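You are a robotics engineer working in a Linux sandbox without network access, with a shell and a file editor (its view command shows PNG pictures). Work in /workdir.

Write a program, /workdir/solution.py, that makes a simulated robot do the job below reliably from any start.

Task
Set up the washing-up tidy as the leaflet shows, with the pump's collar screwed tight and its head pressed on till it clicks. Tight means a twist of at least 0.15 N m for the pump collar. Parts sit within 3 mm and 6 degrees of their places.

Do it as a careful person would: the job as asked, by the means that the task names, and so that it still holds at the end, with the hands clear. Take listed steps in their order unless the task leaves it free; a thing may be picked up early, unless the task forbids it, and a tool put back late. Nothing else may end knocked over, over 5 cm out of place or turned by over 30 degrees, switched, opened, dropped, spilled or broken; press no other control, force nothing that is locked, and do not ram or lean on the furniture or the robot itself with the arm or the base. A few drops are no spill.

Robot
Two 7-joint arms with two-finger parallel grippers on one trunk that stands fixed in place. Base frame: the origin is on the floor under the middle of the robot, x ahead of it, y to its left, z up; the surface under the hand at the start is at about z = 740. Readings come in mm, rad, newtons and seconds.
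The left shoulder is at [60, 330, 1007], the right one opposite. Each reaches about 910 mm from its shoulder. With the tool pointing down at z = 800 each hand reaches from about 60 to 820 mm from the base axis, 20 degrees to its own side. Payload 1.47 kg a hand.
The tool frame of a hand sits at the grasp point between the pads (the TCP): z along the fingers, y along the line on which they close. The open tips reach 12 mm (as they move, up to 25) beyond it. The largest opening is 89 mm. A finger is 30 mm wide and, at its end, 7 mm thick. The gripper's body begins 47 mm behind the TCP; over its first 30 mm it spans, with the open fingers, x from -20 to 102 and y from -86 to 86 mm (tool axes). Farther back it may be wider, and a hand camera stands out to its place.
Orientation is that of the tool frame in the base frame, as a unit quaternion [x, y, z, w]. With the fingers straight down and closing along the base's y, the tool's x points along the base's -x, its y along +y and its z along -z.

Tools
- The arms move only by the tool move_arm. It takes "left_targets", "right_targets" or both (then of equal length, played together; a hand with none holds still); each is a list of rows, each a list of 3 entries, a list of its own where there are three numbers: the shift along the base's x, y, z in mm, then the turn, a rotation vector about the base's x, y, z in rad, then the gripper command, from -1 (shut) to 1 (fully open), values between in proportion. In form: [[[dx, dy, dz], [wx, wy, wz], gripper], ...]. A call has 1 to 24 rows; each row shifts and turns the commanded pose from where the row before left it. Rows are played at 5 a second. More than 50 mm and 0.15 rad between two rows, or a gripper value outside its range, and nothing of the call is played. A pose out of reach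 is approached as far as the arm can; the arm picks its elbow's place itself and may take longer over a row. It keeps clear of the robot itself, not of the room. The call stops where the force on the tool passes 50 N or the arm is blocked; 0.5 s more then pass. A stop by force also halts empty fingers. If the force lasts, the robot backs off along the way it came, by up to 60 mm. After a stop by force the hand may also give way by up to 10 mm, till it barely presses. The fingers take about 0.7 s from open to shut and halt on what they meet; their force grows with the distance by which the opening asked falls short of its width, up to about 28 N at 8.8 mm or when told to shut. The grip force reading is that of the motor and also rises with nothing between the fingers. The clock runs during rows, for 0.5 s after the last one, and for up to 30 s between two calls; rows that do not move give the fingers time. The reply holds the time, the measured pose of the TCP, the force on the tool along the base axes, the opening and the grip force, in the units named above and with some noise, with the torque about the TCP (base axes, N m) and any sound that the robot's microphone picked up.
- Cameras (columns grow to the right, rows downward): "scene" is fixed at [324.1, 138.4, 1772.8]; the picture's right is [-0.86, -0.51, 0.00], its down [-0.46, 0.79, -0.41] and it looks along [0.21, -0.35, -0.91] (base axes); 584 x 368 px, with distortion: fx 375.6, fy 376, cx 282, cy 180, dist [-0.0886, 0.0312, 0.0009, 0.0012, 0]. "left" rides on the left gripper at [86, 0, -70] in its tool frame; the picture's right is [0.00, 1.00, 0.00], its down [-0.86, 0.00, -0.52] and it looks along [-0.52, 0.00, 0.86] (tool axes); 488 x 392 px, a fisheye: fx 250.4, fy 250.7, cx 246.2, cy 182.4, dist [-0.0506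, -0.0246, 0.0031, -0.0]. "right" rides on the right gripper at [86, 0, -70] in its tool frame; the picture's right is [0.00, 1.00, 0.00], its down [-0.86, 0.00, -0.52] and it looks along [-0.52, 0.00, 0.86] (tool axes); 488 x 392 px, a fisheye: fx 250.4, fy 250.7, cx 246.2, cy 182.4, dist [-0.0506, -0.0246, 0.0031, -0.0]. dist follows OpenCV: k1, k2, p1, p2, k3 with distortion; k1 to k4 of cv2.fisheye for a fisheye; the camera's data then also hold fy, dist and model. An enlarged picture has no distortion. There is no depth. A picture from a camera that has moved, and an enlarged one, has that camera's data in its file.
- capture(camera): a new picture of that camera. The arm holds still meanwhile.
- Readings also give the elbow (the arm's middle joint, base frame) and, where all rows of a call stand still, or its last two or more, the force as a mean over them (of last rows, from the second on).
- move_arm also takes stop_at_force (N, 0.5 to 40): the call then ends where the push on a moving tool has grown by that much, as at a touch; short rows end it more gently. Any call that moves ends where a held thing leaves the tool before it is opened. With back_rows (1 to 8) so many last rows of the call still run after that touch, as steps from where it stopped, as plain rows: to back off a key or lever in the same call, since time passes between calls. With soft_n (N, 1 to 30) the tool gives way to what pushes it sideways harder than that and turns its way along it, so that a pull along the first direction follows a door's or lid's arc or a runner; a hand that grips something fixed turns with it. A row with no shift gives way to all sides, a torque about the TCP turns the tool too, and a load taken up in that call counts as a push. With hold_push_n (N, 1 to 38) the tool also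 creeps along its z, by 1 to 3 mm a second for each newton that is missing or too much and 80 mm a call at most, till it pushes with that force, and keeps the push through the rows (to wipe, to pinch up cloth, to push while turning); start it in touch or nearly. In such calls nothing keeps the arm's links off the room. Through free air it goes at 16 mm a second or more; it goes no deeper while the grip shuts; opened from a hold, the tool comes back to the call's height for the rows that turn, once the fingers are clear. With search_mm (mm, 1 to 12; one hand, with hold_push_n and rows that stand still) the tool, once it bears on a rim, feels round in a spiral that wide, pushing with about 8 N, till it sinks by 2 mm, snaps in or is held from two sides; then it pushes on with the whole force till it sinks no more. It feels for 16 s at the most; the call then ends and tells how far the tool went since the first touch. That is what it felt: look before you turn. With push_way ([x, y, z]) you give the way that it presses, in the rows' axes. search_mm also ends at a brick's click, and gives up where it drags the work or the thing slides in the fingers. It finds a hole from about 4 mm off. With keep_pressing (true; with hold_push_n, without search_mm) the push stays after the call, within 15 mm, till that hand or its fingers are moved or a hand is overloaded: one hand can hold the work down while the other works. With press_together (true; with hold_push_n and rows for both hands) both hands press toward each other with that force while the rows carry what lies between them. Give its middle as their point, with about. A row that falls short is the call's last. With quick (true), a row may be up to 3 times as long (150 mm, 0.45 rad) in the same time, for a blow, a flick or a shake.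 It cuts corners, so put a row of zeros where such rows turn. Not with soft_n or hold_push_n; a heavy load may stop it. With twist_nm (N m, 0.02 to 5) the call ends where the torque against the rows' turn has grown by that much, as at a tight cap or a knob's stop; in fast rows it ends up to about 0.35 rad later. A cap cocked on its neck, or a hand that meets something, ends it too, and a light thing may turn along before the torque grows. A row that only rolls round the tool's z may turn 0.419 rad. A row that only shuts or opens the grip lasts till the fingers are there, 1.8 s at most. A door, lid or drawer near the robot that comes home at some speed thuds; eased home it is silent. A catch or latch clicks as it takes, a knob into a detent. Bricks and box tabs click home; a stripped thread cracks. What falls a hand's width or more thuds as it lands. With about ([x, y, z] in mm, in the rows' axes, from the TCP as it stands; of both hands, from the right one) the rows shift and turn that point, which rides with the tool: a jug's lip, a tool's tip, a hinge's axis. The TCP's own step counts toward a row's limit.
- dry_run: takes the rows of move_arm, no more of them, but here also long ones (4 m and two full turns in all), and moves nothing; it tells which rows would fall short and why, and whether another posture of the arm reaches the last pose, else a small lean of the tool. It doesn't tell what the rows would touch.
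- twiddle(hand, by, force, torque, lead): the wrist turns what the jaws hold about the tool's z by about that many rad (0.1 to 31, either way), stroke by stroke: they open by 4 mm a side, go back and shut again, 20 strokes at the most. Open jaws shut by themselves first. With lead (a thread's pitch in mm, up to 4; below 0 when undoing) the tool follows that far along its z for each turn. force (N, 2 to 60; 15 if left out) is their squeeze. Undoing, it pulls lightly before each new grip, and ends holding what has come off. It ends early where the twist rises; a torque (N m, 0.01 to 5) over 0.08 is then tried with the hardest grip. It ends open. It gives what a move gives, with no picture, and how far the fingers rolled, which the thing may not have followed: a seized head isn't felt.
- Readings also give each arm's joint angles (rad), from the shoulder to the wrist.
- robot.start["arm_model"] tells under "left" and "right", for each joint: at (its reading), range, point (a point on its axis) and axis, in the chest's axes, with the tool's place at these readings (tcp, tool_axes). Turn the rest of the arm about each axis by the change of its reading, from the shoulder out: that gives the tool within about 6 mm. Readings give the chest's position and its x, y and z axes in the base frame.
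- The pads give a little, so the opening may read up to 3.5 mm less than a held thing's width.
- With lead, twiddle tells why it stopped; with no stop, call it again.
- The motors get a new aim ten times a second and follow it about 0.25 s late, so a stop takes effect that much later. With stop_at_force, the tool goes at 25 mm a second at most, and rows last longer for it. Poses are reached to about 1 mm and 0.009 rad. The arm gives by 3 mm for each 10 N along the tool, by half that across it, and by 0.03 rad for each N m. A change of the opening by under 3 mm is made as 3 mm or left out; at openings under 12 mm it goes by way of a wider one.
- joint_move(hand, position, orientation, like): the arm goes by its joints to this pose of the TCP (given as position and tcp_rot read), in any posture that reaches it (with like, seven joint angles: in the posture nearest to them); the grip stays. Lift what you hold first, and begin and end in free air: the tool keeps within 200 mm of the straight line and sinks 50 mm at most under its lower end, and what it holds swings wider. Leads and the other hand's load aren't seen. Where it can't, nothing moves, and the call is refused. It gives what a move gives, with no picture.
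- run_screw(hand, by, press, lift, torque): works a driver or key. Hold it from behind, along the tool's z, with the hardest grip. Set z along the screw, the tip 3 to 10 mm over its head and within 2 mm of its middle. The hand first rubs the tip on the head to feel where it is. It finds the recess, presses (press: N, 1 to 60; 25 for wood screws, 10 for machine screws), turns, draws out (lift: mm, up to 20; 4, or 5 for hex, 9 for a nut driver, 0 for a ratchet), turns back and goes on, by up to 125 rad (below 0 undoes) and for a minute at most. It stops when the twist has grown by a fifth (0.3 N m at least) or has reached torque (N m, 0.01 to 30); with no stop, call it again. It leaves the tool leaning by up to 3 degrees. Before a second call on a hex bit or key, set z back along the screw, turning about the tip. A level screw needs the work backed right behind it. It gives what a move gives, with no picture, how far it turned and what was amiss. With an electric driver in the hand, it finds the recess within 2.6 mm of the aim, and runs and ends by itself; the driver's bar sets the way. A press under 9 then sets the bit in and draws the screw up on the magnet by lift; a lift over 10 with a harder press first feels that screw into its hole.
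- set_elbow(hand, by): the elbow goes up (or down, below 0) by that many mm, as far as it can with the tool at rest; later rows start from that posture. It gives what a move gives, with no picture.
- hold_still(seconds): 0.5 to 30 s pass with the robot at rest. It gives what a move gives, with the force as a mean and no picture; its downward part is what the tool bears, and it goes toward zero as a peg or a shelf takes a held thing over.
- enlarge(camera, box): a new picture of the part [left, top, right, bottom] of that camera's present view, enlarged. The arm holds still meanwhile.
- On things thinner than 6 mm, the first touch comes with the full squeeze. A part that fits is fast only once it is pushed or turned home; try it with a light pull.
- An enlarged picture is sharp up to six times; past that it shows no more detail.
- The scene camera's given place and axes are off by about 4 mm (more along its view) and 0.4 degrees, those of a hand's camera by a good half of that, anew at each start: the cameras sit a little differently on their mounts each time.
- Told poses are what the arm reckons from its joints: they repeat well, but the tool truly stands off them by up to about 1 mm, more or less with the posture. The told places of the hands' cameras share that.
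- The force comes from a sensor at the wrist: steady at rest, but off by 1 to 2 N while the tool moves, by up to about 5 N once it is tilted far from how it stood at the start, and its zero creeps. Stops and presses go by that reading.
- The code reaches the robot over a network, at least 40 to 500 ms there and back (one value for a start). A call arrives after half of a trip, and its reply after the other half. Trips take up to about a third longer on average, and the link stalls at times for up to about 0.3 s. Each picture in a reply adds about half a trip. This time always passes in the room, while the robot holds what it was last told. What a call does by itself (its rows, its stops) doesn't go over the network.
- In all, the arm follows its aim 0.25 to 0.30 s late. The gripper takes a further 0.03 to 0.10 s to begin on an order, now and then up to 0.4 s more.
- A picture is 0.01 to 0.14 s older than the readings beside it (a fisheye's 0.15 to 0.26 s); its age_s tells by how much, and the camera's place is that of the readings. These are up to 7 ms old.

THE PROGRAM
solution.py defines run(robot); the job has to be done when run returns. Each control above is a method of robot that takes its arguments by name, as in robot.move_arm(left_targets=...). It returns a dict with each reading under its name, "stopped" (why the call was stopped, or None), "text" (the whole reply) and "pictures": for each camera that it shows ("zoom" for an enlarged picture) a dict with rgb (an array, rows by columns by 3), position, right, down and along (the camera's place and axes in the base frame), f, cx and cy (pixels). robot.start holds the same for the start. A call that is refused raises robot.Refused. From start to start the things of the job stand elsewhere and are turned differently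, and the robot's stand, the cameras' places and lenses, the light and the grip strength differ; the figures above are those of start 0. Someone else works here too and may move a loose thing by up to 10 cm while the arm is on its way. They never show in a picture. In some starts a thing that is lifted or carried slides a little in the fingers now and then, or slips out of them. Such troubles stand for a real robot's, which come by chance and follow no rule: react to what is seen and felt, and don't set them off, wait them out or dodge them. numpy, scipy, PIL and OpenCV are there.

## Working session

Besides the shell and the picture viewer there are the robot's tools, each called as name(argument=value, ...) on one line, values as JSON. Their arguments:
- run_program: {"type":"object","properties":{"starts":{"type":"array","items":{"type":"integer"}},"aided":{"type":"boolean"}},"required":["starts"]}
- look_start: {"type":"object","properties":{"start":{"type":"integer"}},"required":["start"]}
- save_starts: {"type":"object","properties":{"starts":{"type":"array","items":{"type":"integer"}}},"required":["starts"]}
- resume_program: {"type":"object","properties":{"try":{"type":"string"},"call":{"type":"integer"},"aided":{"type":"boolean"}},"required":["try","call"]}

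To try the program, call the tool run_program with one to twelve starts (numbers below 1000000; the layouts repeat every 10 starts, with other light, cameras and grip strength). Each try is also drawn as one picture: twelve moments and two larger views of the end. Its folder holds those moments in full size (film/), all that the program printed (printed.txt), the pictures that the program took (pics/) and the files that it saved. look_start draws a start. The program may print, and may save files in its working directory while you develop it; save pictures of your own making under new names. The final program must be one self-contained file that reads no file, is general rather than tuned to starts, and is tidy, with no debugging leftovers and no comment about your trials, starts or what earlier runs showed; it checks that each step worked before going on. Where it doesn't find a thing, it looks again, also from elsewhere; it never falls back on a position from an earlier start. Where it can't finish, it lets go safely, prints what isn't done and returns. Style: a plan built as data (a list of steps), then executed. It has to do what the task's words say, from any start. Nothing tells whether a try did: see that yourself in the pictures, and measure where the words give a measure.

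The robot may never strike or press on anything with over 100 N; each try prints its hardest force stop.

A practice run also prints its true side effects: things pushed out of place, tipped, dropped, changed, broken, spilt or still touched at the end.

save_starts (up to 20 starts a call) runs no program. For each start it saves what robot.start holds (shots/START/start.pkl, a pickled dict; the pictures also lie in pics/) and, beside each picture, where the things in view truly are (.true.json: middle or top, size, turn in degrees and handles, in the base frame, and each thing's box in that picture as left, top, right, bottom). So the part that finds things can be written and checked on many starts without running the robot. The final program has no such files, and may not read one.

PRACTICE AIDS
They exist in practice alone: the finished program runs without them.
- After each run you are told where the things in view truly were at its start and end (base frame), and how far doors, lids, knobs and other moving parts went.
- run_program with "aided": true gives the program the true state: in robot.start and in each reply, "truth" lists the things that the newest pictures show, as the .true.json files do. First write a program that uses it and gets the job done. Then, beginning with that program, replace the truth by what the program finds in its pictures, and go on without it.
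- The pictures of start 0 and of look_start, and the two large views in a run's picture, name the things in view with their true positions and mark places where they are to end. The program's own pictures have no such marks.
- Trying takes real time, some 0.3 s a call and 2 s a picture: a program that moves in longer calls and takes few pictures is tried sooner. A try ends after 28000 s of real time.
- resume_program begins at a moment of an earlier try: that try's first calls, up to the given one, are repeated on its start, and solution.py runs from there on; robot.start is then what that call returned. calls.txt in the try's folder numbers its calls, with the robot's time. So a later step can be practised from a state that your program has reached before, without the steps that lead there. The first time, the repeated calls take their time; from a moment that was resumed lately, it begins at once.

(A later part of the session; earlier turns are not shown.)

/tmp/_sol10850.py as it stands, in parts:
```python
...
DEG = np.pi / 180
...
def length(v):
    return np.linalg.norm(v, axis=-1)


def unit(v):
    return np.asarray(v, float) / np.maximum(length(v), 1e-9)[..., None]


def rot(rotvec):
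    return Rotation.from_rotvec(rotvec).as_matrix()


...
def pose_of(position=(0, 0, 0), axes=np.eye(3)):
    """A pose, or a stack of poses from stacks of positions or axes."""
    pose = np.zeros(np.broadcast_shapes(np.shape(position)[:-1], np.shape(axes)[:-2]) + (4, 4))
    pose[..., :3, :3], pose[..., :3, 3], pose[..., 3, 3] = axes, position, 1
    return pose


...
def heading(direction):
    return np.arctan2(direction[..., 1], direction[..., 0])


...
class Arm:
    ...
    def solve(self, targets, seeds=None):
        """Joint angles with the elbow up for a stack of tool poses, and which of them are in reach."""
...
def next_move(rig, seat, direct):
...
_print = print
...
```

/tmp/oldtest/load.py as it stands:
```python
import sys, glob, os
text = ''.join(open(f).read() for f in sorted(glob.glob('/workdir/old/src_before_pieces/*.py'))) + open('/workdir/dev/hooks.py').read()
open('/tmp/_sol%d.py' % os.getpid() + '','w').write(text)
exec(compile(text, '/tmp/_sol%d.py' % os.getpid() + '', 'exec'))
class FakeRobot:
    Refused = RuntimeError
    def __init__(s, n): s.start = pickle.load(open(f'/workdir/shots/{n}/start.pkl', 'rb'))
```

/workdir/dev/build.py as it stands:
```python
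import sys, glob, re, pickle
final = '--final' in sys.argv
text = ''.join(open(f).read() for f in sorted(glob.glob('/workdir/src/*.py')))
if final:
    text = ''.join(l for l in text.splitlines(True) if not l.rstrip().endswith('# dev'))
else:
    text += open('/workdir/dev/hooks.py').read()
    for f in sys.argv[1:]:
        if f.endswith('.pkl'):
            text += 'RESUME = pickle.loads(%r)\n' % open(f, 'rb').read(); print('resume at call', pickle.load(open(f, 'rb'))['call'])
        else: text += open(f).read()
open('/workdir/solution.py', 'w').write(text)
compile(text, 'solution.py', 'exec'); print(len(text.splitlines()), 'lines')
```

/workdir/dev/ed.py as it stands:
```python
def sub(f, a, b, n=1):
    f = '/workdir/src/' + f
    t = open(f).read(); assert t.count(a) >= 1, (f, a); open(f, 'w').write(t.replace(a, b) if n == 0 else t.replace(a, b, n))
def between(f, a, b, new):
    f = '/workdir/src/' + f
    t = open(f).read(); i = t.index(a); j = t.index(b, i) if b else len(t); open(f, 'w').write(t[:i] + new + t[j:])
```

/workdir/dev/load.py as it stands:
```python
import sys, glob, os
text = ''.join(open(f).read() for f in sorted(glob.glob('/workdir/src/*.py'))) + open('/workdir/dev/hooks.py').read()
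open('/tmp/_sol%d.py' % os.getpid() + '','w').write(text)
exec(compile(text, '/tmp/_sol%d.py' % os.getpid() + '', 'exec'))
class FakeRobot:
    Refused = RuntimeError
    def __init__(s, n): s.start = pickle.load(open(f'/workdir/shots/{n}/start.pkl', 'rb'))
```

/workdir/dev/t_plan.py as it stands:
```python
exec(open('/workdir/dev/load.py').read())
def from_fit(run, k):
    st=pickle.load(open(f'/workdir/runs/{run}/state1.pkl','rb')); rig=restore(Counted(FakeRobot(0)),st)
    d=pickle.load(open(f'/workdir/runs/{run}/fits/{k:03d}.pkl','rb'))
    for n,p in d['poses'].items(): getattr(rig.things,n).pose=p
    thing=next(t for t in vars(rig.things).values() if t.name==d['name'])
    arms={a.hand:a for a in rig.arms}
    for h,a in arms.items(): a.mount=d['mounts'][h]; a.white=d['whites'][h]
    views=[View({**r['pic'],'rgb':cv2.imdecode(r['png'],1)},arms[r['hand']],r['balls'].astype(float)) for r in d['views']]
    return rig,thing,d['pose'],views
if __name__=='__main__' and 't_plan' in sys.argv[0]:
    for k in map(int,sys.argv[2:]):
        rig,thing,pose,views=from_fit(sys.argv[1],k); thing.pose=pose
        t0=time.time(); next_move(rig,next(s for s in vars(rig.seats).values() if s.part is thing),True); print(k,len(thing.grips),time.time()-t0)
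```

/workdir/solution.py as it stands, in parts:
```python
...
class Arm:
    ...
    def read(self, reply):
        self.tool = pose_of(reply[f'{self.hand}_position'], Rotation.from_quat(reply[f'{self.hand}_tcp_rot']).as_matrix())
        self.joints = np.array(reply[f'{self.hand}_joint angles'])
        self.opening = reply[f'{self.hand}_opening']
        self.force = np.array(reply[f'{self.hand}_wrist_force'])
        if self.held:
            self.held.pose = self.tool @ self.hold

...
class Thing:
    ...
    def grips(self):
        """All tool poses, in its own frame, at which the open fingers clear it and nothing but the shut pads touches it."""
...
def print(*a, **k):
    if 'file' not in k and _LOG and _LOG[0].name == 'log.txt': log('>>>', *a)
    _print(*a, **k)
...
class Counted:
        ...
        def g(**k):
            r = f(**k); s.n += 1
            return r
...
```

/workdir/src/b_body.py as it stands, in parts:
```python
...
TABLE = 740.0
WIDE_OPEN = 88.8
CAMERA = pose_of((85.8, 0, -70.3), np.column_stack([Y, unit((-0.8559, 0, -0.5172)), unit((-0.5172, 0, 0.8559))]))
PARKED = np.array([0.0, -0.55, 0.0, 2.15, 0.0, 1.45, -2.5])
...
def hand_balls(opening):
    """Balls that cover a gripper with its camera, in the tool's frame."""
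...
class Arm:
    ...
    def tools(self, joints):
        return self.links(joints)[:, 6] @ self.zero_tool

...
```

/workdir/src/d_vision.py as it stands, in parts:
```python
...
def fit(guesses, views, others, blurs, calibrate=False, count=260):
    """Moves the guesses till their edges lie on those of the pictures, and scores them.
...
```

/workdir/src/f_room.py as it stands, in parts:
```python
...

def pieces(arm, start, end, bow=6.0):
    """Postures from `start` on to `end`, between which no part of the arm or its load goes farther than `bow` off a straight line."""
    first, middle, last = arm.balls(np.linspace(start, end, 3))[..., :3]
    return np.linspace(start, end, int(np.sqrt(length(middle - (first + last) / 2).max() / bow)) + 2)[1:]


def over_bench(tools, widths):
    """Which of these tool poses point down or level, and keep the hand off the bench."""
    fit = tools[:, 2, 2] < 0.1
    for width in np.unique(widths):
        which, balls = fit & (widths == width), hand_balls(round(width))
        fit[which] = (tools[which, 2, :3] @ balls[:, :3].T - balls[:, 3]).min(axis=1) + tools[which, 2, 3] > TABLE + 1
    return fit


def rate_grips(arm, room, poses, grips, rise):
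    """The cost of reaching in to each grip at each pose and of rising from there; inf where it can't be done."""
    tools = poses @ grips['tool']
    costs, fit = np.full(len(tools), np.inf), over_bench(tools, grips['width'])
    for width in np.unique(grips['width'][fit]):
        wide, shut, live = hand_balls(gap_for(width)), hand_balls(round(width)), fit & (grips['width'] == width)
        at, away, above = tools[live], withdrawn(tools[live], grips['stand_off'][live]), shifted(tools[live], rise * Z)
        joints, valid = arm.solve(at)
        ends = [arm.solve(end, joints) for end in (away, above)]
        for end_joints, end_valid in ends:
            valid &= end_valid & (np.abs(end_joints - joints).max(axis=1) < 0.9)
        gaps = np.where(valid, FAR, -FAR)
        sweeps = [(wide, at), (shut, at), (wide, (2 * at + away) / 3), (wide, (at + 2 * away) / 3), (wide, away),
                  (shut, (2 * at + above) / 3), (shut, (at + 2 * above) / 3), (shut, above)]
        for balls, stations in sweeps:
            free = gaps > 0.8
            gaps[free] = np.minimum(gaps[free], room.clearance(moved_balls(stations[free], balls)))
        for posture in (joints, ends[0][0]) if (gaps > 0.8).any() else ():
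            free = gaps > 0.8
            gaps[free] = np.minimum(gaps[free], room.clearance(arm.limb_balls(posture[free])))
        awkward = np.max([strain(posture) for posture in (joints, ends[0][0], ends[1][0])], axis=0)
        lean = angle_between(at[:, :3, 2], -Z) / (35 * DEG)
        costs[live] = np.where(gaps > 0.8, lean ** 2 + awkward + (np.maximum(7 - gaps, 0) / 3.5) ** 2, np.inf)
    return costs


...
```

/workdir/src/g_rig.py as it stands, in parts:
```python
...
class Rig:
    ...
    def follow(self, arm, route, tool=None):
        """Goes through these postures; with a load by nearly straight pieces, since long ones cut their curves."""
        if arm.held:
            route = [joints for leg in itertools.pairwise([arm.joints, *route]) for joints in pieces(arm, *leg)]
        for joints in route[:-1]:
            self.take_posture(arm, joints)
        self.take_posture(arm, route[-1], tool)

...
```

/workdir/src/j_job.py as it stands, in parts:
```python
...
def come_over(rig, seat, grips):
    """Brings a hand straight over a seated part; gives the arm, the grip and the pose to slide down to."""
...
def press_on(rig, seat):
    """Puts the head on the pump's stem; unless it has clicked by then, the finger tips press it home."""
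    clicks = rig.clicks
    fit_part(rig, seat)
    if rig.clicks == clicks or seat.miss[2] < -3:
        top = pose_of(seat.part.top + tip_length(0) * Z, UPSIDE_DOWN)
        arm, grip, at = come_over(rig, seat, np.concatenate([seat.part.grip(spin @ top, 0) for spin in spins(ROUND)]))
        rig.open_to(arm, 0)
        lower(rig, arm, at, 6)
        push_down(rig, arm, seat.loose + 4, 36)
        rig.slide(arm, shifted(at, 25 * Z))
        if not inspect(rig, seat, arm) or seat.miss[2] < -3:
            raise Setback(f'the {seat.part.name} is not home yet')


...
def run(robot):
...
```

```bash
cd /workdir && python3 dev/build.py --final && cat > dev/lint.py <<'EOF'
import ast, re, collections, builtins, sys
src = open('/workdir/solution.py').read(); tree = ast.parse(src)
loads = collections.Counter(n.id for n in ast.walk(tree) if isinstance(n, ast.Name) and isinstance(n.ctx, ast.Load))
attrs = collections.Counter(n.attr for n in ast.walk(tree) if isinstance(n, ast.Attribute) and isinstance(n.ctx, ast.Load))
top = set()
for n in tree.body:
    if isinstance(n, (ast.FunctionDef, ast.ClassDef)): top.add(n.name)
    elif isinstance(n, ast.Assign): top |= {x.id for t in n.targets for x in ast.walk(t) if isinstance(x, ast.Name)}
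    elif isinstance(n, (ast.Import, ast.ImportFrom)): top |= {(a.asname or a.name) for a in n.names}
print('unused top:', [t for t in top if not loads[t]])
for c in tree.body:
    if isinstance(c, ast.ClassDef):
        for m in c.body:
            if isinstance(m, ast.FunctionDef) and not attrs[m.name] and not m.name.startswith('__'): print('unused method', c.name, m.name)
            if isinstance(m, ast.AnnAssign) and not attrs[m.target.id]: print('unused field', c.name, m.target.id)
print('stored only:', {n.attr for n in ast.walk(tree) if isinstance(n, ast.Attribute) and isinstance(n.ctx, ast.Store)} - set(attrs))
for f in ast.walk(tree):
    if isinstance(f, ast.FunctionDef):
        used = {n.id for n in ast.walk(f) if isinstance(n, ast.Name) and isinstance(n.ctx, ast.Load)}
        stored = {n.id for n in ast.walk(f) if isinstance(n, ast.Name) and isinstance(n.ctx, ast.Store)} | {a.arg for g in ast.walk(f) if isinstance(g, (ast.FunctionDef, ast.Lambda)) for a in g.args.args + [x for x in (g.args.vararg, g.args.kwarg) if x]}
        inner = {g.name for g in ast.walk(f) if isinstance(g, ast.FunctionDef)} | {h.name for h in ast.walk(f) if isinstance(h, ast.ExceptHandler)}
        if stored - used - {'_', 'self'}: print('unused local', f.name, stored - used - {'_', 'self'})
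        if f in tree.body or any(f in c.body for c in tree.body if isinstance(c, ast.ClassDef)):
            und = used - stored - inner - top - set(dir(builtins))
            if und: print('UNDEFINED', f.name, und)
            if stored & top: print('shadows', f.name, stored & top)
print('longest line', max(map(len, src.splitlines())), 'over 140:', sum(len(l) > 140 for l in src.splitlines()))
print(re.findall(r'.*\b(?:dev|debug|trial|TODO|open\(|pickle|start \d|run \d)\b.*', src))
EOF
python3 dev/lint.py; sed -n 108,196p src/a_geometry.py; cat src/d_vision.py
```

```text
2196 lines
unused top: ['WIDE_OPEN']
stored only: set()
shadows leaflet_shape {'pieces'}
shadows fit {'calibrate'}
shadows over_bench {'fit'}
shadows rate_grips {'fit'}
unused local press_on {'grip'}
shadows __init__ {'corners', 'pieces'}
shadows __init__ {'pieces'}
shadows hidden {'corners'}
shadows edge_points {'run'}
UNDEFINED room {'parked'}
longest line 144 over 140: 1
['        """Improves the best of many poses by trial; gives (merit, pose) pairs."""']
    return np.arctan2(direction[..., 1], direction[..., 0])


def wrapped(angle, period=2 * np.pi):
    return (angle + period / 2) % period - period / 2


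# ---------------------------------------------------------------- meshes

class Mesh:
    """Triangles, with the edges that can show in a picture."""

    def __init__(self, *pieces):
        starts = np.cumsum([0] + [len(points) for points, _ in pieces])
        self.points = np.vstack([points for points, _ in pieces])
        faces = np.vstack([faces + start for (_, faces), start in zip(pieces, starts)])
        _, first, same = np.unique(np.round(self.points, 3) + 0.0, axis=0, return_index=True, return_inverse=True)
        faces = first[same.ravel()][faces]
        corners = self.points[faces]
        normals = np.cross(corners[:, 1] - corners[:, 0], corners[:, 2] - corners[:, 0])
        areas = np.linalg.norm(normals, axis=1) / 2
        self.faces, self.normals, self.areas = faces[areas > 1e-6], unit(normals[areas > 1e-6]), areas[areas > 1e-6]
        sides = np.sort(self.faces[:, [0, 1, 1, 2, 2, 0]].reshape(-1, 2), axis=1)
        order = np.lexsort(sides.T)
        pairs = np.flatnonzero((sides[order[:-1]] == sides[order[1:]]).all(axis=1))
        self.edges = sides[order[pairs]]
        self.beside = np.stack([order[pairs], order[pairs + 1]], axis=1) // 3
        self.creased = (self.normals[self.beside[:, 0]] * self.normals[self.beside[:, 1]]).sum(axis=1) < np.cos(52 * DEG)
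        self.middle = (self.points.min(axis=0) + self.points.max(axis=0)) / 2
        self.radius = np.linalg.norm(self.points - self.middle, axis=1).max()

    def scatter(self, count):
        """Points spread evenly over the surface, and the normals there."""
        chance = np.random.default_rng(0)
        which = np.searchsorted(np.cumsum(self.areas) / self.areas.sum(), (np.arange(count) + 0.5) / count)
        shares = chance.dirichlet(np.ones(3), count)
        return np.einsum('nk,nkj->nj', shares, self.points[self.faces[which]]), self.normals[which]


def loft(rings, capped=(True, True)):
    """A skin over closed rings of equally many points, which run anticlockwise about the way it grows."""
    rings = np.array(rings, float)
    if capped[0]:
        rings = np.concatenate([np.broadcast_to(rings[0].mean(axis=0), rings[:1].shape), rings])
    if capped[1]:
        rings = np.concatenate([rings, np.broadcast_to(rings[-1].mean(axis=0), rings[:1].shape)])
    index = np.arange(rings.shape[0] * rings.shape[1]).reshape(rings.shape[:2])
    beside = np.roll(index, -1, axis=1)
    faces = np.stack([index[:-1], beside[:-1], beside[1:], index[:-1], beside[1:], index[1:]], axis=-1)
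    return rings.reshape(-1, 3), faces.reshape(-1, 3)


def ring(half_x, half_y, corner, z, at=(0, 0), steps=4):
    """A rectangle with round corners; a circle where all three sizes agree."""
    angles = (np.arange(4)[:, None] + np.linspace(0, 1, steps + 1)) * np.pi / 2
    signs = np.array([[1, 1], [-1, 1], [-1, -1], [1, -1]])[:, None]
    flat = signs * [half_x - corner, half_y - corner] + corner * np.stack([np.cos(angles), np.sin(angles)], axis=-1)
    return np.column_stack([flat.reshape(-1, 2) + at, np.full(4 * (steps + 1), z)])


def lathe(profile, steps=10):
    """A round body from (radius, height) pairs, listed from the bottom outward and up."""
    return loft([ring(r, r, r, z, steps=steps) for r, z in profile])


def block(low, high):
    (x, y, _), (half_x, half_y, _) = np.add(low, high) / 2, np.subtract(high, low) / 2
    return loft([ring(half_x, half_y, 0, z, (x, y), 1) for z in (low[2], high[2])])


def tube(path, radius):
    """A round bar along (x, z) points."""
    path = np.array([(x, 0, z) for x, z in path], float)
    legs = unit(np.diff(path, axis=0))
    ways = unit(np.vstack([legs[:1], legs[:-1] + legs[1:], legs[-1:]]))
    circle = ring(radius, radius, radius, 0)
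    return loft([point + circle[:, :1] * np.cross(Y, way) + circle[:, 1:2] * Y for point, way in zip(path, ways)])


def plate(outline, holes):
    """A level face inside one ring, with holes."""
    def dense(loop):
        ends = np.roll(loop, -1, axis=0)
        return np.vstack([np.linspace(a, b, int(np.linalg.norm(b - a) // 12) + 1, endpoint=False) for a, b in zip(loop, ends)])
    loops = [dense(loop) for loop in [outline] + holes]
    points = np.vstack(loops)
    owner = np.repeat(np.arange(len(loops)), [len(loop) for loop in loops])
    faces = Delaunay(points[:, :2]).simplices
    return points, faces[(owner[faces] != owner[faces[:, :1]]).any(axis=1) | (owner[faces[:, 0]] == 0)]


# ---------------------------------------------------------------- fitting shapes to pictures

class Pinhole:
    """A camera without distortion."""

    def __init__(self, pose, f, centre):
        self.pose, self.f, self.centre = pose, f, np.array(centre)

    @property
    def eye(self):
        return self.pose[:3, 3]

    def project(self, points):
        local = carry(inv(self.pose), points)
        depth = np.maximum(local[..., 2], 1.0)
        return local[..., :2] / depth[..., None] * self.f + self.centre, depth

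    def scale(self, point):
        """Pixels to a mm at that point."""
        return self.f / float(self.project(point)[1])

    def hidden(self, points, things, slack=1.2):
        """Which points lie behind one of the (mesh, pose) pairs."""
        spots, depths = self.project(points)
        spots = spots.astype(np.float32)
        covered = np.zeros(len(points), bool)
        for mesh, pose in things if len(points) else ():
            eye = carry(inv(pose), self.eye)
            faces = mesh.faces[((eye - mesh.points[mesh.faces[:, 0]]) * mesh.normals).sum(axis=1) > 0]
            pixels, depth = self.project(carry(pose, mesh.points))
            corners, depth = pixels[faces].astype(np.float32), depth[faces]
            low, high = corners.min(axis=1), corners.max(axis=1)
            near = ((high >= spots.min(axis=0)) & (low <= spots.max(axis=0))).all(axis=1) & (depth.min(axis=1) > 1)
            corners, depth, low, high = corners[near], depth[near], low[near], high[near]
            point, face = np.nonzero((spots[:, :1] >= low[:, 0]) & (spots[:, :1] <= high[:, 0])
                                     & (spots[:, 1:] >= low[:, 1]) & (spots[:, 1:] <= high[:, 1]))
            a = corners[face] - spots[point, None]
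            b, c = np.roll(a, -1, axis=1), np.roll(a, -2, axis=1)
            shares = c[..., 0] * b[..., 1] - c[..., 1] * b[..., 0]
            within = (shares >= 0).all(axis=1) & (shares.sum(axis=1) > 1e-3)
            shares, point, face = shares[within], point[within], face[within]
            covered[point[shares.sum(axis=1) / (shares / depth[face]).sum(axis=1) < depths[point] - slack]] = True
        return covered

    def edge_points(self, mesh, pose, count):
        """Points on the edges that a mesh shows, in the mesh's frame, the edges' directions and the points' spacing."""
        eye = carry(inv(pose), self.eye)
        facing = (unit(eye - mesh.points[mesh.faces[:, 0]]) * mesh.normals).sum(axis=1)[mesh.beside]
        rim = facing[:, 0] * facing[:, 1] < 0
        ends = mesh.points[mesh.edges[rim | (mesh.creased & (facing.min(axis=1) > 0))]]
        ways = ends[:, 1] - ends[:, 0]
        lengths = length(np.cross(ways, unit(ends[:, 0] - eye)))
        run = np.cumsum(lengths)
        along = (np.arange(count) + 0.5) / count * run[-1]
        edge = np.searchsorted(run, along)
        points = ends[edge, 1] - ways[edge] * ((run[edge] - along) / lengths[edge])[:, None]
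        keep = ~self.hidden(carry(pose, points), [(mesh, pose)])
        return points[keep], unit(ways[edge])[keep], run[-1] / count

    def across(self, points, ways):
        """The pixels of edge points and the directions across the edges there."""
        pixels = self.project(points)[0]
        along = unit(self.project(points + 0.1 * ways)[0] - pixels)
        return pixels, np.stack([-along[:, 1], along[:, 0]], axis=1)


class View(Pinhole):
    """An enlarged picture, its camera and the edges in it."""

    def __init__(self, picture, arm, robot_balls):
        self.arm, self.told = arm, camera_pose(picture)
        super().__init__(self.told @ arm.mount, picture['f'], (picture['cx'], picture['cy']))
        local = carry(inv(self.pose), robot_balls[:, :3])
        self.balls = robot_balls[(local[:, 2] > 0) & (length(local) > robot_balls[:, 3] + 12)]
        self.rgb = cv2.GaussianBlur(picture['rgb'].astype(np.float32), (0, 0), 1.1)
        self.size = np.array(self.rgb.shape[1::-1])
        slopes = [cv2.Scharr(self.rgb, cv2.CV_32F, dx, 1 - dx) / 32 for dx in (1, 0)]
        grey = [slope.mean(axis=2, keepdims=True) for slope in slopes]
        self.slopes = [mean + 1.6 * (slope - mean) for slope, mean in zip(slopes, grey)]
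        self.grain = max(0.25, float(np.quantile(length(self.slopes[0][::3, ::3]), 0.4)))

    def inside(self, pixels, margin=3):
        return ((pixels >= margin) & (pixels < self.size - margin)).all(axis=-1)

    def outline(self, mesh, pose, count, others=()):
        """The edge points of a mesh that nothing covers, their directions, their share of all and the length they span."""
        points, ways, spacing = self.edge_points(mesh, pose, count)
        placed = carry(pose, points)
        keep = self.inside(self.project(placed)[0])
        keep[keep] = ~screened(self.eye, placed[keep], self.balls)
        keep[keep] = ~self.hidden(placed[keep], others)
        return points[keep], ways[keep], keep.sum() / max(len(keep), 1), keep.sum() * spacing

    @cached_property
    def edge_map(self):
        """Which pixels lie on an edge, and the direction across the edge there."""
        sx, sy = self.slopes
        xx, xy, yy = (sx * sx).sum(axis=2), (sx * sy).sum(axis=2), (sy * sy).sum(axis=2)
        soft = np.hypot(*(length(cv2.GaussianBlur(slope, (0, 0), 2.5)) for slope in self.slopes))
        across, rise = np.arctan2(2 * xy, xx - yy) / 2, 20 * np.maximum(np.sqrt(xx + yy) - soft, 0) / self.grain
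        return cv2.Canny(*(np.int16(rise * wave(across)) for wave in (np.cos, np.sin)), 40, 70, L2gradient=True) > 0, across

    def edges_near(self, pixels, normals, reach, most=4):
        """The clearest edges within `reach` pixels along each normal: their offsets and how clear they are (0 to 1)."""
        step = max(0.7, reach / 30)
        offsets = np.arange(-np.ceil(reach / step) - 1, np.ceil(reach / step) + 2) * step
        tangents = np.stack([normals[:, 1], -normals[:, 0]], axis=1)
        line = pixels[:, None] + offsets[:, None] * normals[:, None]
        sx, sy = (sum(cv2.remap(slope, (line + side * tangents[:, None]).astype(np.float32), None, cv2.INTER_LINEAR)
                      for side in (-2, 0, 2)) / 3 for slope in self.slopes)
        nx, ny = normals[:, 0, None, None], normals[:, 1, None, None]
        rise, skew = ((sx * nx + sy * ny) ** 2).sum(axis=2), ((sy * nx - sx * ny) ** 2).sum(axis=2)
        rise, clean = np.sqrt(rise), np.maximum(rise - 4 * skew, 0)
        before, here, after = rise[:, :-2], rise[:, 1:-1], rise[:, 2:]
        power = np.where((here > before) & (here >= after), clean[:, 1:-1], 0)
        found = offsets[1:-1] + step * np.clip(0.5 * (before - after) / np.minimum(before - 2 * here + after, -1e-6), -1, 1)
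        best = np.argsort(-power, axis=1)[:, :most]
        power = np.take_along_axis(power, best, axis=1)
        return np.take_along_axis(found, best, axis=1), power / (power + (2.5 * self.grain) ** 2)


def screened(eye, points, balls):
    """Which points have one of the balls between themselves and the eye."""
    centres = balls[:, :3] - eye
    along = unit(points - eye) @ centres.T
    return ((length(centres) ** 2 - along ** 2 < (balls[:, 3] + 1.5) ** 2)
            & (along > 0) & (along < length(points - eye)[:, None] + 2)).any(axis=1)


def camera_pose(picture):
    axes = np.column_stack([picture['right'], picture['down'], picture['along']])
    return pose_of(picture['position'], Rotation.from_matrix(axes).as_matrix())


class Match:
    """The edge points of one thing in one view, each with the picture's edges that it may belong to."""

    def __init__(self, view, mesh, pose, reach, others, count):
        self.view = view
        self.points, ways, self.share, self.span = view.outline(mesh, pose, count, others)
        self.scale = view.scale(carry(pose, mesh.middle))
        if len(self.points):
            self.pixels, self.normals = view.across(carry(pose, self.points), ways @ pose[:3, :3].T)
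            self.offsets, self.clearness = view.edges_near(self.pixels, self.normals, max(reach * self.scale, 4))

    def misses(self, pose, blur):
        """For each point: how far it lies from its likely edge (mm), its weight, and the pull of that edge in space."""
        placed = carry(pose, self.points)
        pixels, depth = self.view.project(placed)
        gaps = (self.offsets - ((pixels - self.pixels) * self.normals).sum(axis=1)[:, None]) / self.scale
        likely = self.clearness * np.exp(-0.5 * (gaps / max(blur, 0.8 / self.scale)) ** 2)
        total = (likely ** 2).sum(axis=1) + 1e-12
        slant = ((pixels - self.view.centre) * self.normals).sum(axis=1) / self.view.f
        pull = np.column_stack([self.normals, -slant]) * (self.view.f / depth / self.scale)[:, None]
        return (likely ** 2 * gaps).sum(axis=1) / total, likely.max(axis=1), pull @ self.view.pose[:3, :3].T, placed

    def closure(self, weights):
        """The share of the outline that is borne out in its weakest respect, of its size and its place in the picture."""
        spokes = self.pixels - self.pixels.mean(axis=0)
        effects = np.column_stack([self.normals, (spokes * self.normals).sum(axis=1) / length(spokes).mean()])
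        whole = effects.T @ effects + 0.002 * len(effects) * np.eye(3)
        return np.linalg.eigvals(np.linalg.solve(whole, effects.T * weights @ effects)).real.min()


@dataclass
class Guess:
    """A thing's pose and how far it may be off: along x, y, z and about them."""
    thing: Thing
    pose: np.ndarray
    slack: np.ndarray
    rivals: list = ()           # other poses from which it may be found
    ground: callable = None     # gives the height under which none of its points can be
    scores: np.ndarray = None   # for each view, the share of its visible edges that the picture bears out
    shares: np.ndarray = None   # for each view, the share of its edges that should be visible
    spans: np.ndarray = None    # for each view, the length of those edges
    closure: float = 0.0        # how well the best view bears it out all round

    @property
    def body(self):
        return self.thing.mesh, self.pose

    @property
    def load(self):
        """The bodies of its riders, which hide parts of it wherever it is."""
        return [(rider.mesh, pose) for rider, pose in self.thing.riders_at(self.pose)]

    @property
    def middle(self):
        return carry(self.pose, self.thing.mesh.middle)

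    @property
    def score(self):
        return float(self.scores @ self.shares / (self.shares.sum() + 0.03))

    @property
    def gain(self):
        """The length of edge that it explains beyond chance."""
        return float((self.scores - 0.22) @ self.spans)

    def sunken(self):
        """For its points that are under the ground: how a shift and turn would raise them, and how deep they are."""
        points = carry(self.pose, self.thing.feet)
        depths = self.ground(points) - points[:, 2] - 0.5
        arms = points[depths > 0] - self.middle
        return np.hstack([np.broadcast_to(Z, arms.shape), np.cross(arms, Z)]), depths[depths > 0]


LOOSE = np.array([6, 6, 6, 0.15, 0.15, 0.15])
LEVEL = np.array([6, 6, 3, 0.003, 0.003, 0.1])
GROUNDED = np.array([6, 6, 0.4, 0.003, 0.003, 0.1])
CAMERA_SLACK = np.full(3, 0.6)
MOUNT_SLACK = np.array([3, 3, 3, 0.006, 0.006, 0.006])
WIDE, FINE = (5, 3.5, 2.4), (1.6, 1.0, 0.6, 0.4)
KEPT, SURE, CLEAR = 0.33, 0.42, 0.8     # the scores from which a thing is still in its place, found anew, and fitted for good
CLOSED, PLAIN = 0.2, 0.37               # the closures from which it is more than stray edges, and not sought elsewhere


def fit(guesses, views, others, blurs, calibrate=False, count=260):
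    """Moves the guesses till their edges lie on those of the pictures, and scores them.

    Each camera may be a little off as well; `calibrate` also finds how the cameras sit on their mounts.
    """
    arms = list(dict.fromkeys(view.arm for view in views)) if calibrate else []
    starts, offsets = [guess.pose for guess in guesses], np.zeros((len(views), 3))
    slack = np.hstack([guess.slack for guess in guesses] + [CAMERA_SLACK] * len(views) + [MOUNT_SLACK] * len(arms))
    first_view, first_mount = 6 * len(guesses), 6 * len(guesses) + 3 * len(views)
    for view in views:
        view.pose = view.told @ view.arm.mount
    for blur in blurs:
        matches = [[Match(view, *guess.body, 3 * blur, others + guess.load + [g.body for g in guesses if g is not guess], count)
                    for view in views] for guess in guesses]
        for _ in range(3):
            gone = np.hstack([twist_between(start, guess.pose, guess.thing.mesh.middle) for start, guess in zip(starts, guesses)]
                             + [offsets.ravel()] + [twist_between(np.eye(4), arm.mount, np.zeros(3)) for arm in arms])
            stiffness, force = np.diag(slack ** -2.0), -gone / slack ** 2
            for i, guess in enumerate(guesses):
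                guess.scores, guess.closure = np.zeros(len(views)), 0.0
                guess.shares, guess.spans = np.transpose([(match.share, match.span) for match in matches[i]])
                if guess.ground:
                    effects, depths = guess.sunken()
                    stiffness[6 * i:6 * i + 6, 6 * i:6 * i + 6] += effects.T @ effects / 0.3 ** 2
                    force[6 * i:6 * i + 6] += effects.T @ depths / 0.3 ** 2
                for k, view in enumerate(views):
                    if len(matches[i][k].points) < 8:
                        continue
                    gaps, weights, pulls, points = matches[i][k].misses(guess.pose, blur)
                    effects = np.zeros((len(gaps), len(slack)))
                    effects[:, 6 * i:6 * i + 6] = np.hstack([pulls, np.cross(points - guess.middle, pulls)])
                    effects[:, first_view + 3 * k:first_view + 3 * k + 3] = -pulls
                    if calibrate:
                        at, axes = first_mount + 6 * arms.index(view.arm), view.pose[:3, :3]
                        effects[:, at:at + 6] = -np.hstack([pulls @ axes, np.cross(points - view.eye, pulls) @ axes])
                    weighted = effects.T * weights / (2 * blur) ** 2
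                    stiffness, force = stiffness + weighted @ effects, force + weighted @ gaps
                    guess.scores[k] = weights.mean()
                    guess.closure = max(guess.closure, matches[i][k].closure(weights) * min(guess.shares[k] / 0.6, 1))
            step = 1.2 * np.linalg.solve(stiffness, force)
            for guess, twist in zip(guesses, step[:first_view].reshape(-1, 6)):
                guess.pose = twisted(guess.pose, twist, guess.middle)
            for arm, twist in zip(arms, step[first_mount:].reshape(-1, 6)):
                arm.mount = arm.mount @ pose_of(twist[:3], rot(twist[3:]))
            offsets += step[first_view:first_mount].reshape(-1, 3)
            for view, offset in zip(views, offsets):
                view.pose = shifted(view.told @ view.arm.mount, offset)
    return guesses


def refit(guess, views, others):
    """The best of several fits: from the guess, from its rivals, and from all round the best of these."""
    def better(best, pose, blurs):
        if best.score > CLEAR:
            return best
        other, = fit([replace(guess, pose=pose)], views, others, blurs, count=180)
        return other if other.score > best.score + 0.02 else best

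    found, = fit([replace(guess)], views, others, FINE, count=180)
    for pose in [guess.pose, *guess.rivals]:
        found = better(found, pose, WIDE + FINE)
    for pose in [shifted(found.pose, by * axis) for axis, slack in zip((X, Y, Z), guess.slack) for by in (-2.5, 2.5) if slack > 1]:
        found = better(found, pose, FINE[1:])
    return found
```

```bash
cd /workdir && grep -n -E "head|>>>" runs/036_start105/log.txt | cut -c1-210 | head -40
```

```text
25:  seek pump head [([874.0, -23.0, 753.0], 0.58), ([876.0, -23.0, 751.0], 0.37), ([877.0, -21.0, 752.0], 0.37)]
26:   [14] pump head mid [875.1 -21.  751.7] tilt 0.1 yaw -7.1 score 0.77 [0.78 0.79] share [1. 1.] moved -1.0 {t0 s0.77 g220 c0.97 | t0 s0.77 g220 c0.97 | t0 s0.55 g133 c0.90 | t0 s0.52 g115 c0.88 | t0 s0.78 g
116:STEP 7 press the pump head on till it clicks call 293 t 601.3 cpu 107
117:  move pump head left cost 12.4 w 24 flaw 0.7 seat | tilt 45 az -37 cam -37 -> tilt 45 az -120 cam -120 at [611.  -7. 904.] up [0. 0. 1.]
118:   [56] pump head mid [934.5 -45.8 753.1] tilt 0.0 yaw -18.2 score 0.71 [0.76 0.7 ] share [0.78 1.  ] moved 64.4 {t6 s0.10 g-47 c0.48 | t0 s0.50 g104 c0.90 | t0 s0.45 g94 c0.89 | t0 s0.44 g93 c0.88 | t0 s0.
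120:>>> press the pump head on till it clicks: there is no way to move the pump head
121:  seek pump head [([935.0, -46.0, 750.0], 0.51), ([922.0, -42.0, 770.0], 0.38), ([932.0, -45.0, 751.0], 0.36)]
122:   [57] pump head mid [935.1 -45.5 751.3] tilt 0.0 yaw -18.3 score 0.80 [0.81 0.81] share [1. 1.] moved -1.0 {t0 s0.80 g213 c0.98 | t0 s0.80 g213 c0.98 | t0 s0.80 g213 c0.98 | t0 s0.55 g122 c0.92 | t0 s0.58
123:>>> press the pump head on till it clicks: there is no way to move the pump head
124:  seek pump head [([936.0, -46.0, 751.0], 0.5), ([923.0, -41.0, 770.0], 0.4), ([922.0, -44.0, 769.0], 0.34)]
125:   [58] pump head mid [935.2 -45.5 751.3] tilt 0.0 yaw -18.3 score 0.80 [0.81 0.81] share [1. 1.] moved -1.0 {t0 s0.81 g216 c0.97 | t0 s0.81 g216 c0.97 | t0 s0.81 g216 c0.97 | t0 s0.56 g130 c0.91 | t0 s0.53
126:>>> press the pump head on till it clicks: there is no way to move the pump head
127:  seek pump head [([935.0, -46.0, 751.0], 0.54), ([921.0, -40.0, 770.0], 0.42), ([935.0, -46.0, 750.0], 0.41)]
128:   [59] pump head mid [935.3 -45.5 751.3] tilt 0.0 yaw -18.3 score 0.80 [0.81 0.81] share [1. 1.] moved -1.0 {t0 s0.81 g215 c0.97 | t0 s0.81 g215 c0.97 | t0 s0.81 g215 c0.97 | t0 s0.56 g128 c0.91 | t173 s0.
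129:>>> press the pump head on till it clicks: there is no way to move the pump head
130:  seek pump head [([935.0, -46.0, 750.0], 0.52), ([933.0, -45.0, 757.0], 0.43), ([922.0, -41.0, 770.0], 0.42)]
131:   [60] pump head mid [935.  -45.4 751.2] tilt 0.0 yaw -18.2 score 0.80 [0.82 0.8 ] share [1. 1.] moved -1.0 {t0 s0.81 g215 c0.97 | t0 s0.81 g215 c0.97 | t0 s0.58 g133 c0.92 | t174 s0.46 g96 c0.95 | t174 s0
132:>>> press the pump head on till it clicks: there is no way to move the pump head
133:  seek pump head [([936.0, -46.0, 751.0], 0.5), ([922.0, -41.0, 770.0], 0.42), ([932.0, -45.0, 750.0], 0.41)]
134:   [61] pump head mid [935.1 -45.5 751.2] tilt 0.0 yaw -18.3 score 0.81 [0.82 0.83] share [1. 1.] moved -1.0 {t0 s0.82 g220 c0.96 | t0 s0.82 g220 c0.96 | t0 s0.60 g143 c0.91 | t0 s0.56 g124 c0.92 | t0 s0.82
135:>>> press the pump head on till it clicks: there is no way to move the pump head
136:  seek pump head [([935.0, -46.0, 752.0], 0.51), ([924.0, -41.0, 770.0], 0.4), ([935.0, -46.0, 750.0], 0.37)]
137:   [62] pump head mid [935.  -45.3 751.3] tilt 0.0 yaw -18.3 score 0.79 [0.79 0.81] share [1. 1.] moved -1.0 {t0 s0.79 g210 c0.98 | t0 s0.79 g210 c0.98 | t0 s0.54 g120 c0.90 | t0 s0.79 g210 c0.98 | t173 s0.
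138:>>> press the pump head on till it clicks: there is no way to move the pump head
139:  seek pump head [([935.0, -46.0, 750.0], 0.5), ([922.0, -40.0, 770.0], 0.41), ([932.0, -46.0, 751.0], 0.36)]
140:   [63] pump head mid [935.  -45.1 751.2] tilt 0.0 yaw -18.3 score 0.80 [0.81 0.81] share [1. 1.] moved -1.0 {t0 s0.81 g216 c0.97 | t0 s0.81 g216 c0.97 | t0 s0.54 g121 c0.87 | t172 s0.44 g90 c0.93 | t173 s0
141:>>> press the pump head on till it clicks: there is no way to move the pump head
142:>>> Not done: press the pump head on till it clicks; point the spout at the cradle; stand the cloth rail in its holes; set the cloth rail upright; check that all still sits; draw the hands back
```

```bash
cd /workdir && export OMP_NUM_THREADS=1 OPENBLAS_NUM_THREADS=1; cat > dev/t_far.py <<'EOF'
exec(open('/workdir/dev/t_plan.py').read())
rig,thing,pose,views=from_fit('036_start105',57); thing.pose=pose
_print({k:v for k,v in rig.robot.start['arm_model']['right'].items() if k=='range'})
for arm in rig.arms:
    for tilt in (30,40,50,55,60,65,70,75,80):
        best=0
        for az in np.arange(-60,61,10):
            for r in np.arange(820,1000,5):
                d=unit(pose[:3,3]-arm.pivots[0]*[1,1,0]-[0,0,pose[2,3]]); 
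            ts=[]
            rs=np.arange(800,1000,5)
            h=heading(pose[:3,3]-arm.pivots[0])
            pts=arm.pivots[0]*[1,1,0]+np.outer(rs,[np.cos(h),np.sin(h),0])+[0,0,765]
            T=pose_of(pts,rot((h+az*DEG)*Z)@rot(-tilt*DEG*Y)@rot(np.pi*X))
            j,ok=arm.solve(T)
            if ok.any() and rs[ok].max()>best: best=rs[ok].max(); bj=j[ok][-1]; baz=az
        _print(arm.hand,tilt,'max radius',best,'az',baz,np.round(bj,2),'need',round(length((pose[:3,3]-arm.pivots[0])[:2])))
for name in ('as is','no rail'):
    if name=='no rail': rig.things.rail.pose=None
    try: next_move(rig,rig.seats.head,True)
    except Setback as e: _print(name,e)
EOF
python3 dev/t_far.py
```

```text
{'range': [[-3.05433, 3.05433], [-2.02458, 2.05949], [-3.05433, 3.05433], [-0.05236, 3.15905], [-3.05433, 3.05433], [-1.65806, 3.10669], [-3.05433, 3.05433]]}
left 30 max radius 830 az -10 [ 0.39  1.39  0.01  0.59  0.14  0.65 -0.29] need 935
left 40 max radius 855 az 0 [ 0.41  1.45 -0.    0.58 -0.    0.41 -0.  ] need 935
left 50 max radius 865 az -10 [ 0.39  1.48  0.08  0.61  0.45  0.21 -0.62] need 935
left 55 max radius 870 az 0 [ 0.41  1.53 -0.    0.62 -0.    0.03 -0.  ] need 935
left 60 max radius 870 az 0 [ 0.41  1.57 -0.    0.62 -0.   -0.09 -0.  ] need 935
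left 65 max radius 870 az -10 [ 0.22  1.66  0.72  0.6  -0.14 -0.11 -0.68] need 935
left 70 max radius 860 az -20 [ 0.31  1.47  0.26  0.62  1.74  0.29 -2.15] need 935
left 75 max radius 855 az -30 [ 0.27  1.48  0.13  0.64  1.79  0.59 -2.17] need 935
left 80 max radius 855 az -30 [ 0.26  1.51  0.13  0.63  1.91  0.66 -2.28] need 935
right 30 max radius 830 az -10 [ 0.35  1.39 -0.01  0.59 -0.14  0.65  0.29] need 906
right 40 max radius 855 az 0 [ 0.33  1.45 -0.    0.58 -0.    0.41  0.  ] need 906
right 50 max radius 865 az -10 [ 0.34  1.49 -0.08  0.61 -0.45  0.21  0.62] need 906
right 55 max radius 870 az 0 [ 0.33  1.53 -0.    0.62 -0.    0.03  0.  ] need 906
right 60 max radius 870 az 0 [ 0.33  1.57 -0.    0.61 -0.   -0.09  0.  ] need 906
right 65 max radius 870 az -10 [ 0.51  1.66 -0.72  0.6   0.13 -0.11  0.69] need 906
right 70 max radius 860 az -20 [ 0.43  1.47 -0.26  0.62 -1.74  0.29  2.15] need 906
right 75 max radius 855 az -30 [ 0.46  1.48 -0.13  0.64 -1.79  0.59  2.17] need 906
right 80 max radius 855 az -30 [ 0.47  1.51 -0.13  0.63 -1.91  0.66  2.28] need 906
as is there is no way to move the pump head
no rail there is no way to move the pump head
```

```bash
cd /workdir && cat > /tmp/e.py <<'EOF'
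exec(open('/workdir/dev/ed.py').read())
sub('b_body.py', "WIDE_OPEN = 88.8\n", "")
sub('f_room.py', "def pieces(arm, start, end, bow=6.0):", "def short_legs(arm, start, end, bow=6.0):")
sub('g_rig.py', "for joints in pieces(arm, *leg)]", "for joints in short_legs(arm, *leg)]")
sub('g_rig.py', "with a load by nearly straight pieces, since long ones cut their curves.", "with a load by short legs, which can't cut the curves of the planned way.")
between('f_room.py', "    fit = tools[:, 2, 2] < 0.1\n", "def rate_grips", '''    able = tools[:, 2, 2] < 0.1
    for width in np.unique(widths):
        which, balls = able & (widths == width), hand_balls(round(width))
        able[which] = (tools[which, 2, :3] @ balls[:, :3].T - balls[:, 3]).min(axis=1) + tools[which, 2, 3] > TABLE + 1
    return able


''')
sub('f_room.py', "costs, fit = np.full(len(tools), np.inf), over_bench(tools, grips['width'])", "costs, able = np.full(len(tools), np.inf), over_bench(tools, grips['width'])")
sub('f_room.py', "np.unique(grips['width'][fit])", "np.unique(grips['width'][able])")
sub('f_room.py', "hand_balls(round(width)), fit & (grips['width'] == width)", "hand_balls(round(width)), able & (grips['width'] == width)")
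sub('d_vision.py', "def fit(guesses, views, others, blurs, calibrate=False, count=260):", "def fit(guesses, views, others, blurs, with_mounts=False, count=260):")
sub('d_vision.py', "`calibrate` also finds", "`with_mounts` also finds")
sub('d_vision.py', "for view in views)) if calibrate else []", "for view in views)) if with_mounts else []")
sub('d_vision.py', "                    if calibrate:\n", "                    if with_mounts:\n")
sub('d_vision.py', '''        run = np.cumsum(lengths)
        along = (np.arange(count) + 0.5) / count * run[-1]
        edge = np.searchsorted(run, along)
        points = ends[edge, 1] - ways[edge] * ((run[edge] - along) / lengths[edge])[:, None]
''', '''        covered = np.cumsum(lengths)
        along = (np.arange(count) + 0.5) / count * covered[-1]
        edge = np.searchsorted(covered, along)
        points = ends[edge, 1] - ways[edge] * ((covered[edge] - along) / lengths[edge])[:, None]
''')
sub('d_vision.py', "unit(ways[edge])[keep], run[-1] / count", "unit(ways[edge])[keep], covered[-1] / count")
sub('e_search.py', "Improves the best of many poses by trial;", "Improves the best of many poses by random steps;")
sub('j_job.py', "        arm, grip, at = come_over(rig, seat, np.concatenate(", "        arm, _, at = come_over(rig, seat, np.concatenate(")
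EOF
python3 /tmp/e.py; cat dev/ed.py; python3 dev/build.py --final; python3 dev/lint.py; awk 'length>140' solution.py; grep -n -A7 "^def over_bench" solution.py
```

```text
def sub(f, a, b, n=1):
    f = '/workdir/src/' + f
    t = open(f).read(); assert t.count(a) >= 1, (f, a); open(f, 'w').write(t.replace(a, b) if n == 0 else t.replace(a, b, n))
def between(f, a, b, new):
    f = '/workdir/src/' + f
    t = open(f).read(); i = t.index(a); j = t.index(b, i) if b else len(t); open(f, 'w').write(t[:i] + new + t[j:])
2195 lines
unused top: ['run']
stored only: set()
shadows __init__ {'corners'}
shadows hidden {'corners'}
UNDEFINED room {'parked'}
longest line 144 over 140: 1
[]
        return sum((3 * (np.abs(grips['tool'] - miss['tool'])[:, :3, :3].max(axis=(1, 2)) < 0.3) for miss in self.misses), np.zeros(len(grips)))
1238:def over_bench(tools, widths):
1239-    """Which of these tool poses point down or level, and keep the hand off the bench."""
1240-    able = tools[:, 2, 2] < 0.1
1241-    for width in np.unique(widths):
1242-        which, balls = able & (widths == width), hand_balls(round(width))
1243-        able[which] = (tools[which, 2, :3] @ balls[:, :3].T - balls[:, 3]).min(axis=1) + tools[which, 2, 3] > TABLE + 1
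1244-    return able
1245-
```

```bash
cd /workdir && ls && wc -l solution.py src/*.py && python3 dev/lint.py; grep -n '.\{141,\}' src/*.py
```

```text
dev
old
pics
runs
shots
solution.py
src
start0
  2195 solution.py
   196 src/a_geometry.py
   149 src/b_body.py
   272 src/c_things.py
   283 src/d_vision.py
   231 src/e_search.py
   291 src/f_room.py
   176 src/g_rig.py
   229 src/h_sight.py
   395 src/j_job.py
  4417 total
unused top: ['run']
stored only: set()
shadows __init__ {'corners'}
shadows hidden {'corners'}
UNDEFINED room {'parked'}
longest line 144 over 140: 1
[]
src/c_things.py:101:        return sum((3 * (np.abs(grips['tool'] - miss['tool'])[:, :3, :3].max(axis=(1, 2)) < 0.3) for miss in self.misses), np.zeros(len(grips)))
src/h_sight.py:103:                log('  seek', thing.name, [(carry(p, thing.mesh.middle).round().tolist(), round(float(MERITS[id(p)]), 2)) for p in poses[:3]])  # dev
src/h_sight.py:227:    log('   seated miss', np.round(seat.miss * [1, 1, 1, 57.3, 57.3, 57.3], 1), seat.holds, 'askew', np.round(seat.askew[3:] / DEG, 1))  # dev
src/j_job.py:31:    log('   gripped', arm.opening, 'of', grip['width'], 'off', np.round(twist_between(at, arm.tool, np.zeros(3))[:3], 1), 'force', arm.force)  # dev
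```

```bash
cd /workdir && sed -n 60,130p src/c_things.py && cat dev/ed.py
```

```text
    @property
    def latest(self):
        """Its pose, or the last one known."""
        return self.last if self.pose is None else self.pose

    def lose(self):
        self.last, self.pose = self.latest, None

    def riders_at(self, pose):
        """All that rides on it, each with the pose that it has when the thing is in `pose`."""
        return [(rider, self.turned_like(pose, self.latest) @ inv(self.latest) @ rider.pose)
                for rider in self.stack[1:] if rider.pose is not None]

    def move_to(self, pose):
        """Takes a newly measured pose; its riders go along."""
        for rider, carried in self.riders_at(pose):
            rider.pose = carried
        self.pose = pose if self.latest is None else self.turned_like(pose, self.latest)

    def turned_like(self, pose, model):
        """Of the poses in which it looks the same as in `pose`, the one nearest to `model`."""
        (xx, xy), (yx, yy) = (inv(pose) @ model)[:2, :2]
        off = np.arctan2(yx - xy, xx + yy)
        return pose @ turned((off if self.sides == ROUND else off - wrapped(off, 2 * np.pi / self.sides)) * Z)

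    def apart(self, one, other):
        """How far its surface in one pose lies, on average, from its surface in the other."""
        return self.tree.query(carry(inv(other) @ one, self.balls[:, :3]))[0].mean()

    def resting(self, axes):
        """The pose, turned like this, in which it touches z = 0 with its middle over the origin."""
        x, y, _ = axes @ self.mesh.middle
        return pose_of((-x, -y, -(self.mesh.points @ axes[2]).min()), axes)

    def grip(self, tool, width, flaw=0.0):
        stand_off = tip_length(width) - carry(inv(tool), self.mesh.points)[:, 2].min() + 20
        return np.array([(tool, width, flaw, stand_off)], GRIP)

    def doubt(self, grips):
        """An extra cost for those grips that are like one that has missed."""
        return sum((3 * (np.abs(grips['tool'] - miss['tool'])[:, :3, :3].max(axis=(1, 2)) < 0.3) for miss in self.misses), np.zeros(len(grips)))

    def gap_to(self, tool, opening):
        """The narrowest gap between it and a hand with this pose in its own frame."""
        balls = moved_balls(tool, hand_balls(opening))
        return (self.tree.query(balls[:, :3], distance_upper_bound=30)[0] - balls[:, 3]).min()

    @cached_property
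    def grips(self):
        """All tool poses, in its own frame, at which the open fingers clear it and nothing but the shut pads touches it."""
        grips = []
        for pinch in self.pinches:
            for closing, aside in itertools.product(pinch.axes, {pinch.aside, -pinch.aside}):
                for way in fan(unit(np.cross(closing, Y if abs(closing[1]) < 0.5 else X)), closing, 48):
                    tool = pose_of(pinch.centre, np.column_stack([np.cross(closing, way), closing, way]))
                    tool = tool @ pose_of((aside, 0, pinch.depth - tip_length(pinch.width)))
                    if self.gap_to(tool, round(pinch.width)) > -0.9 and self.gap_to(tool, gap_for(pinch.width)) > 1.8:
                        grips.append(self.grip(tool, pinch.width, pinch.flaw))
        return np.concatenate(grips)


def tray_shape():
    outer = [ring(120 - i, 52 - i, 10 - i, z) for i, z in ((0, 0), (0, 22.5), (0.45, 23.55), (1.5, 24))]
    pockets = [[ring(half_x + i, half_y + i, corner + i, z, at, steps) for i, z in ((0.8, 24), (0, 20), (0, 9))]
               for at, half_x, half_y, corner, steps in (((-82, 0), 27.3, 27.3, 2.8, 2), ((0, -13), 42.1, 28.3, 2.8, 2),
                                                         ((82, -13), 28.1, 28.1, 28.1, 10))]
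    holes = [[ring(r, r, r, z, (x, 37)) for r, z in ((4.7, 24), (3.65, 20), (3.65, 9))] for x in (-25, 95)]
    return ([loft(outer, (True, False)), plate(outer[-1], [hollow[0] for hollow in pockets + holes])]
            + [loft(hollow, (False, True)) for hollow in pockets + holes])

def sub(f, a, b, n=1):
    f = '/workdir/src/' + f
    t = open(f).read(); assert t.count(a) >= 1, (f, a); open(f, 'w').write(t.replace(a, b) if n == 0 else t.replace(a, b, n))
def between(f, a, b, new):
    f = '/workdir/src/' + f
    t = open(f).read(); i = t.index(a); j = t.index(b, i) if b else len(t); open(f, 'w').write(t[:i] + new + t[j:])
```

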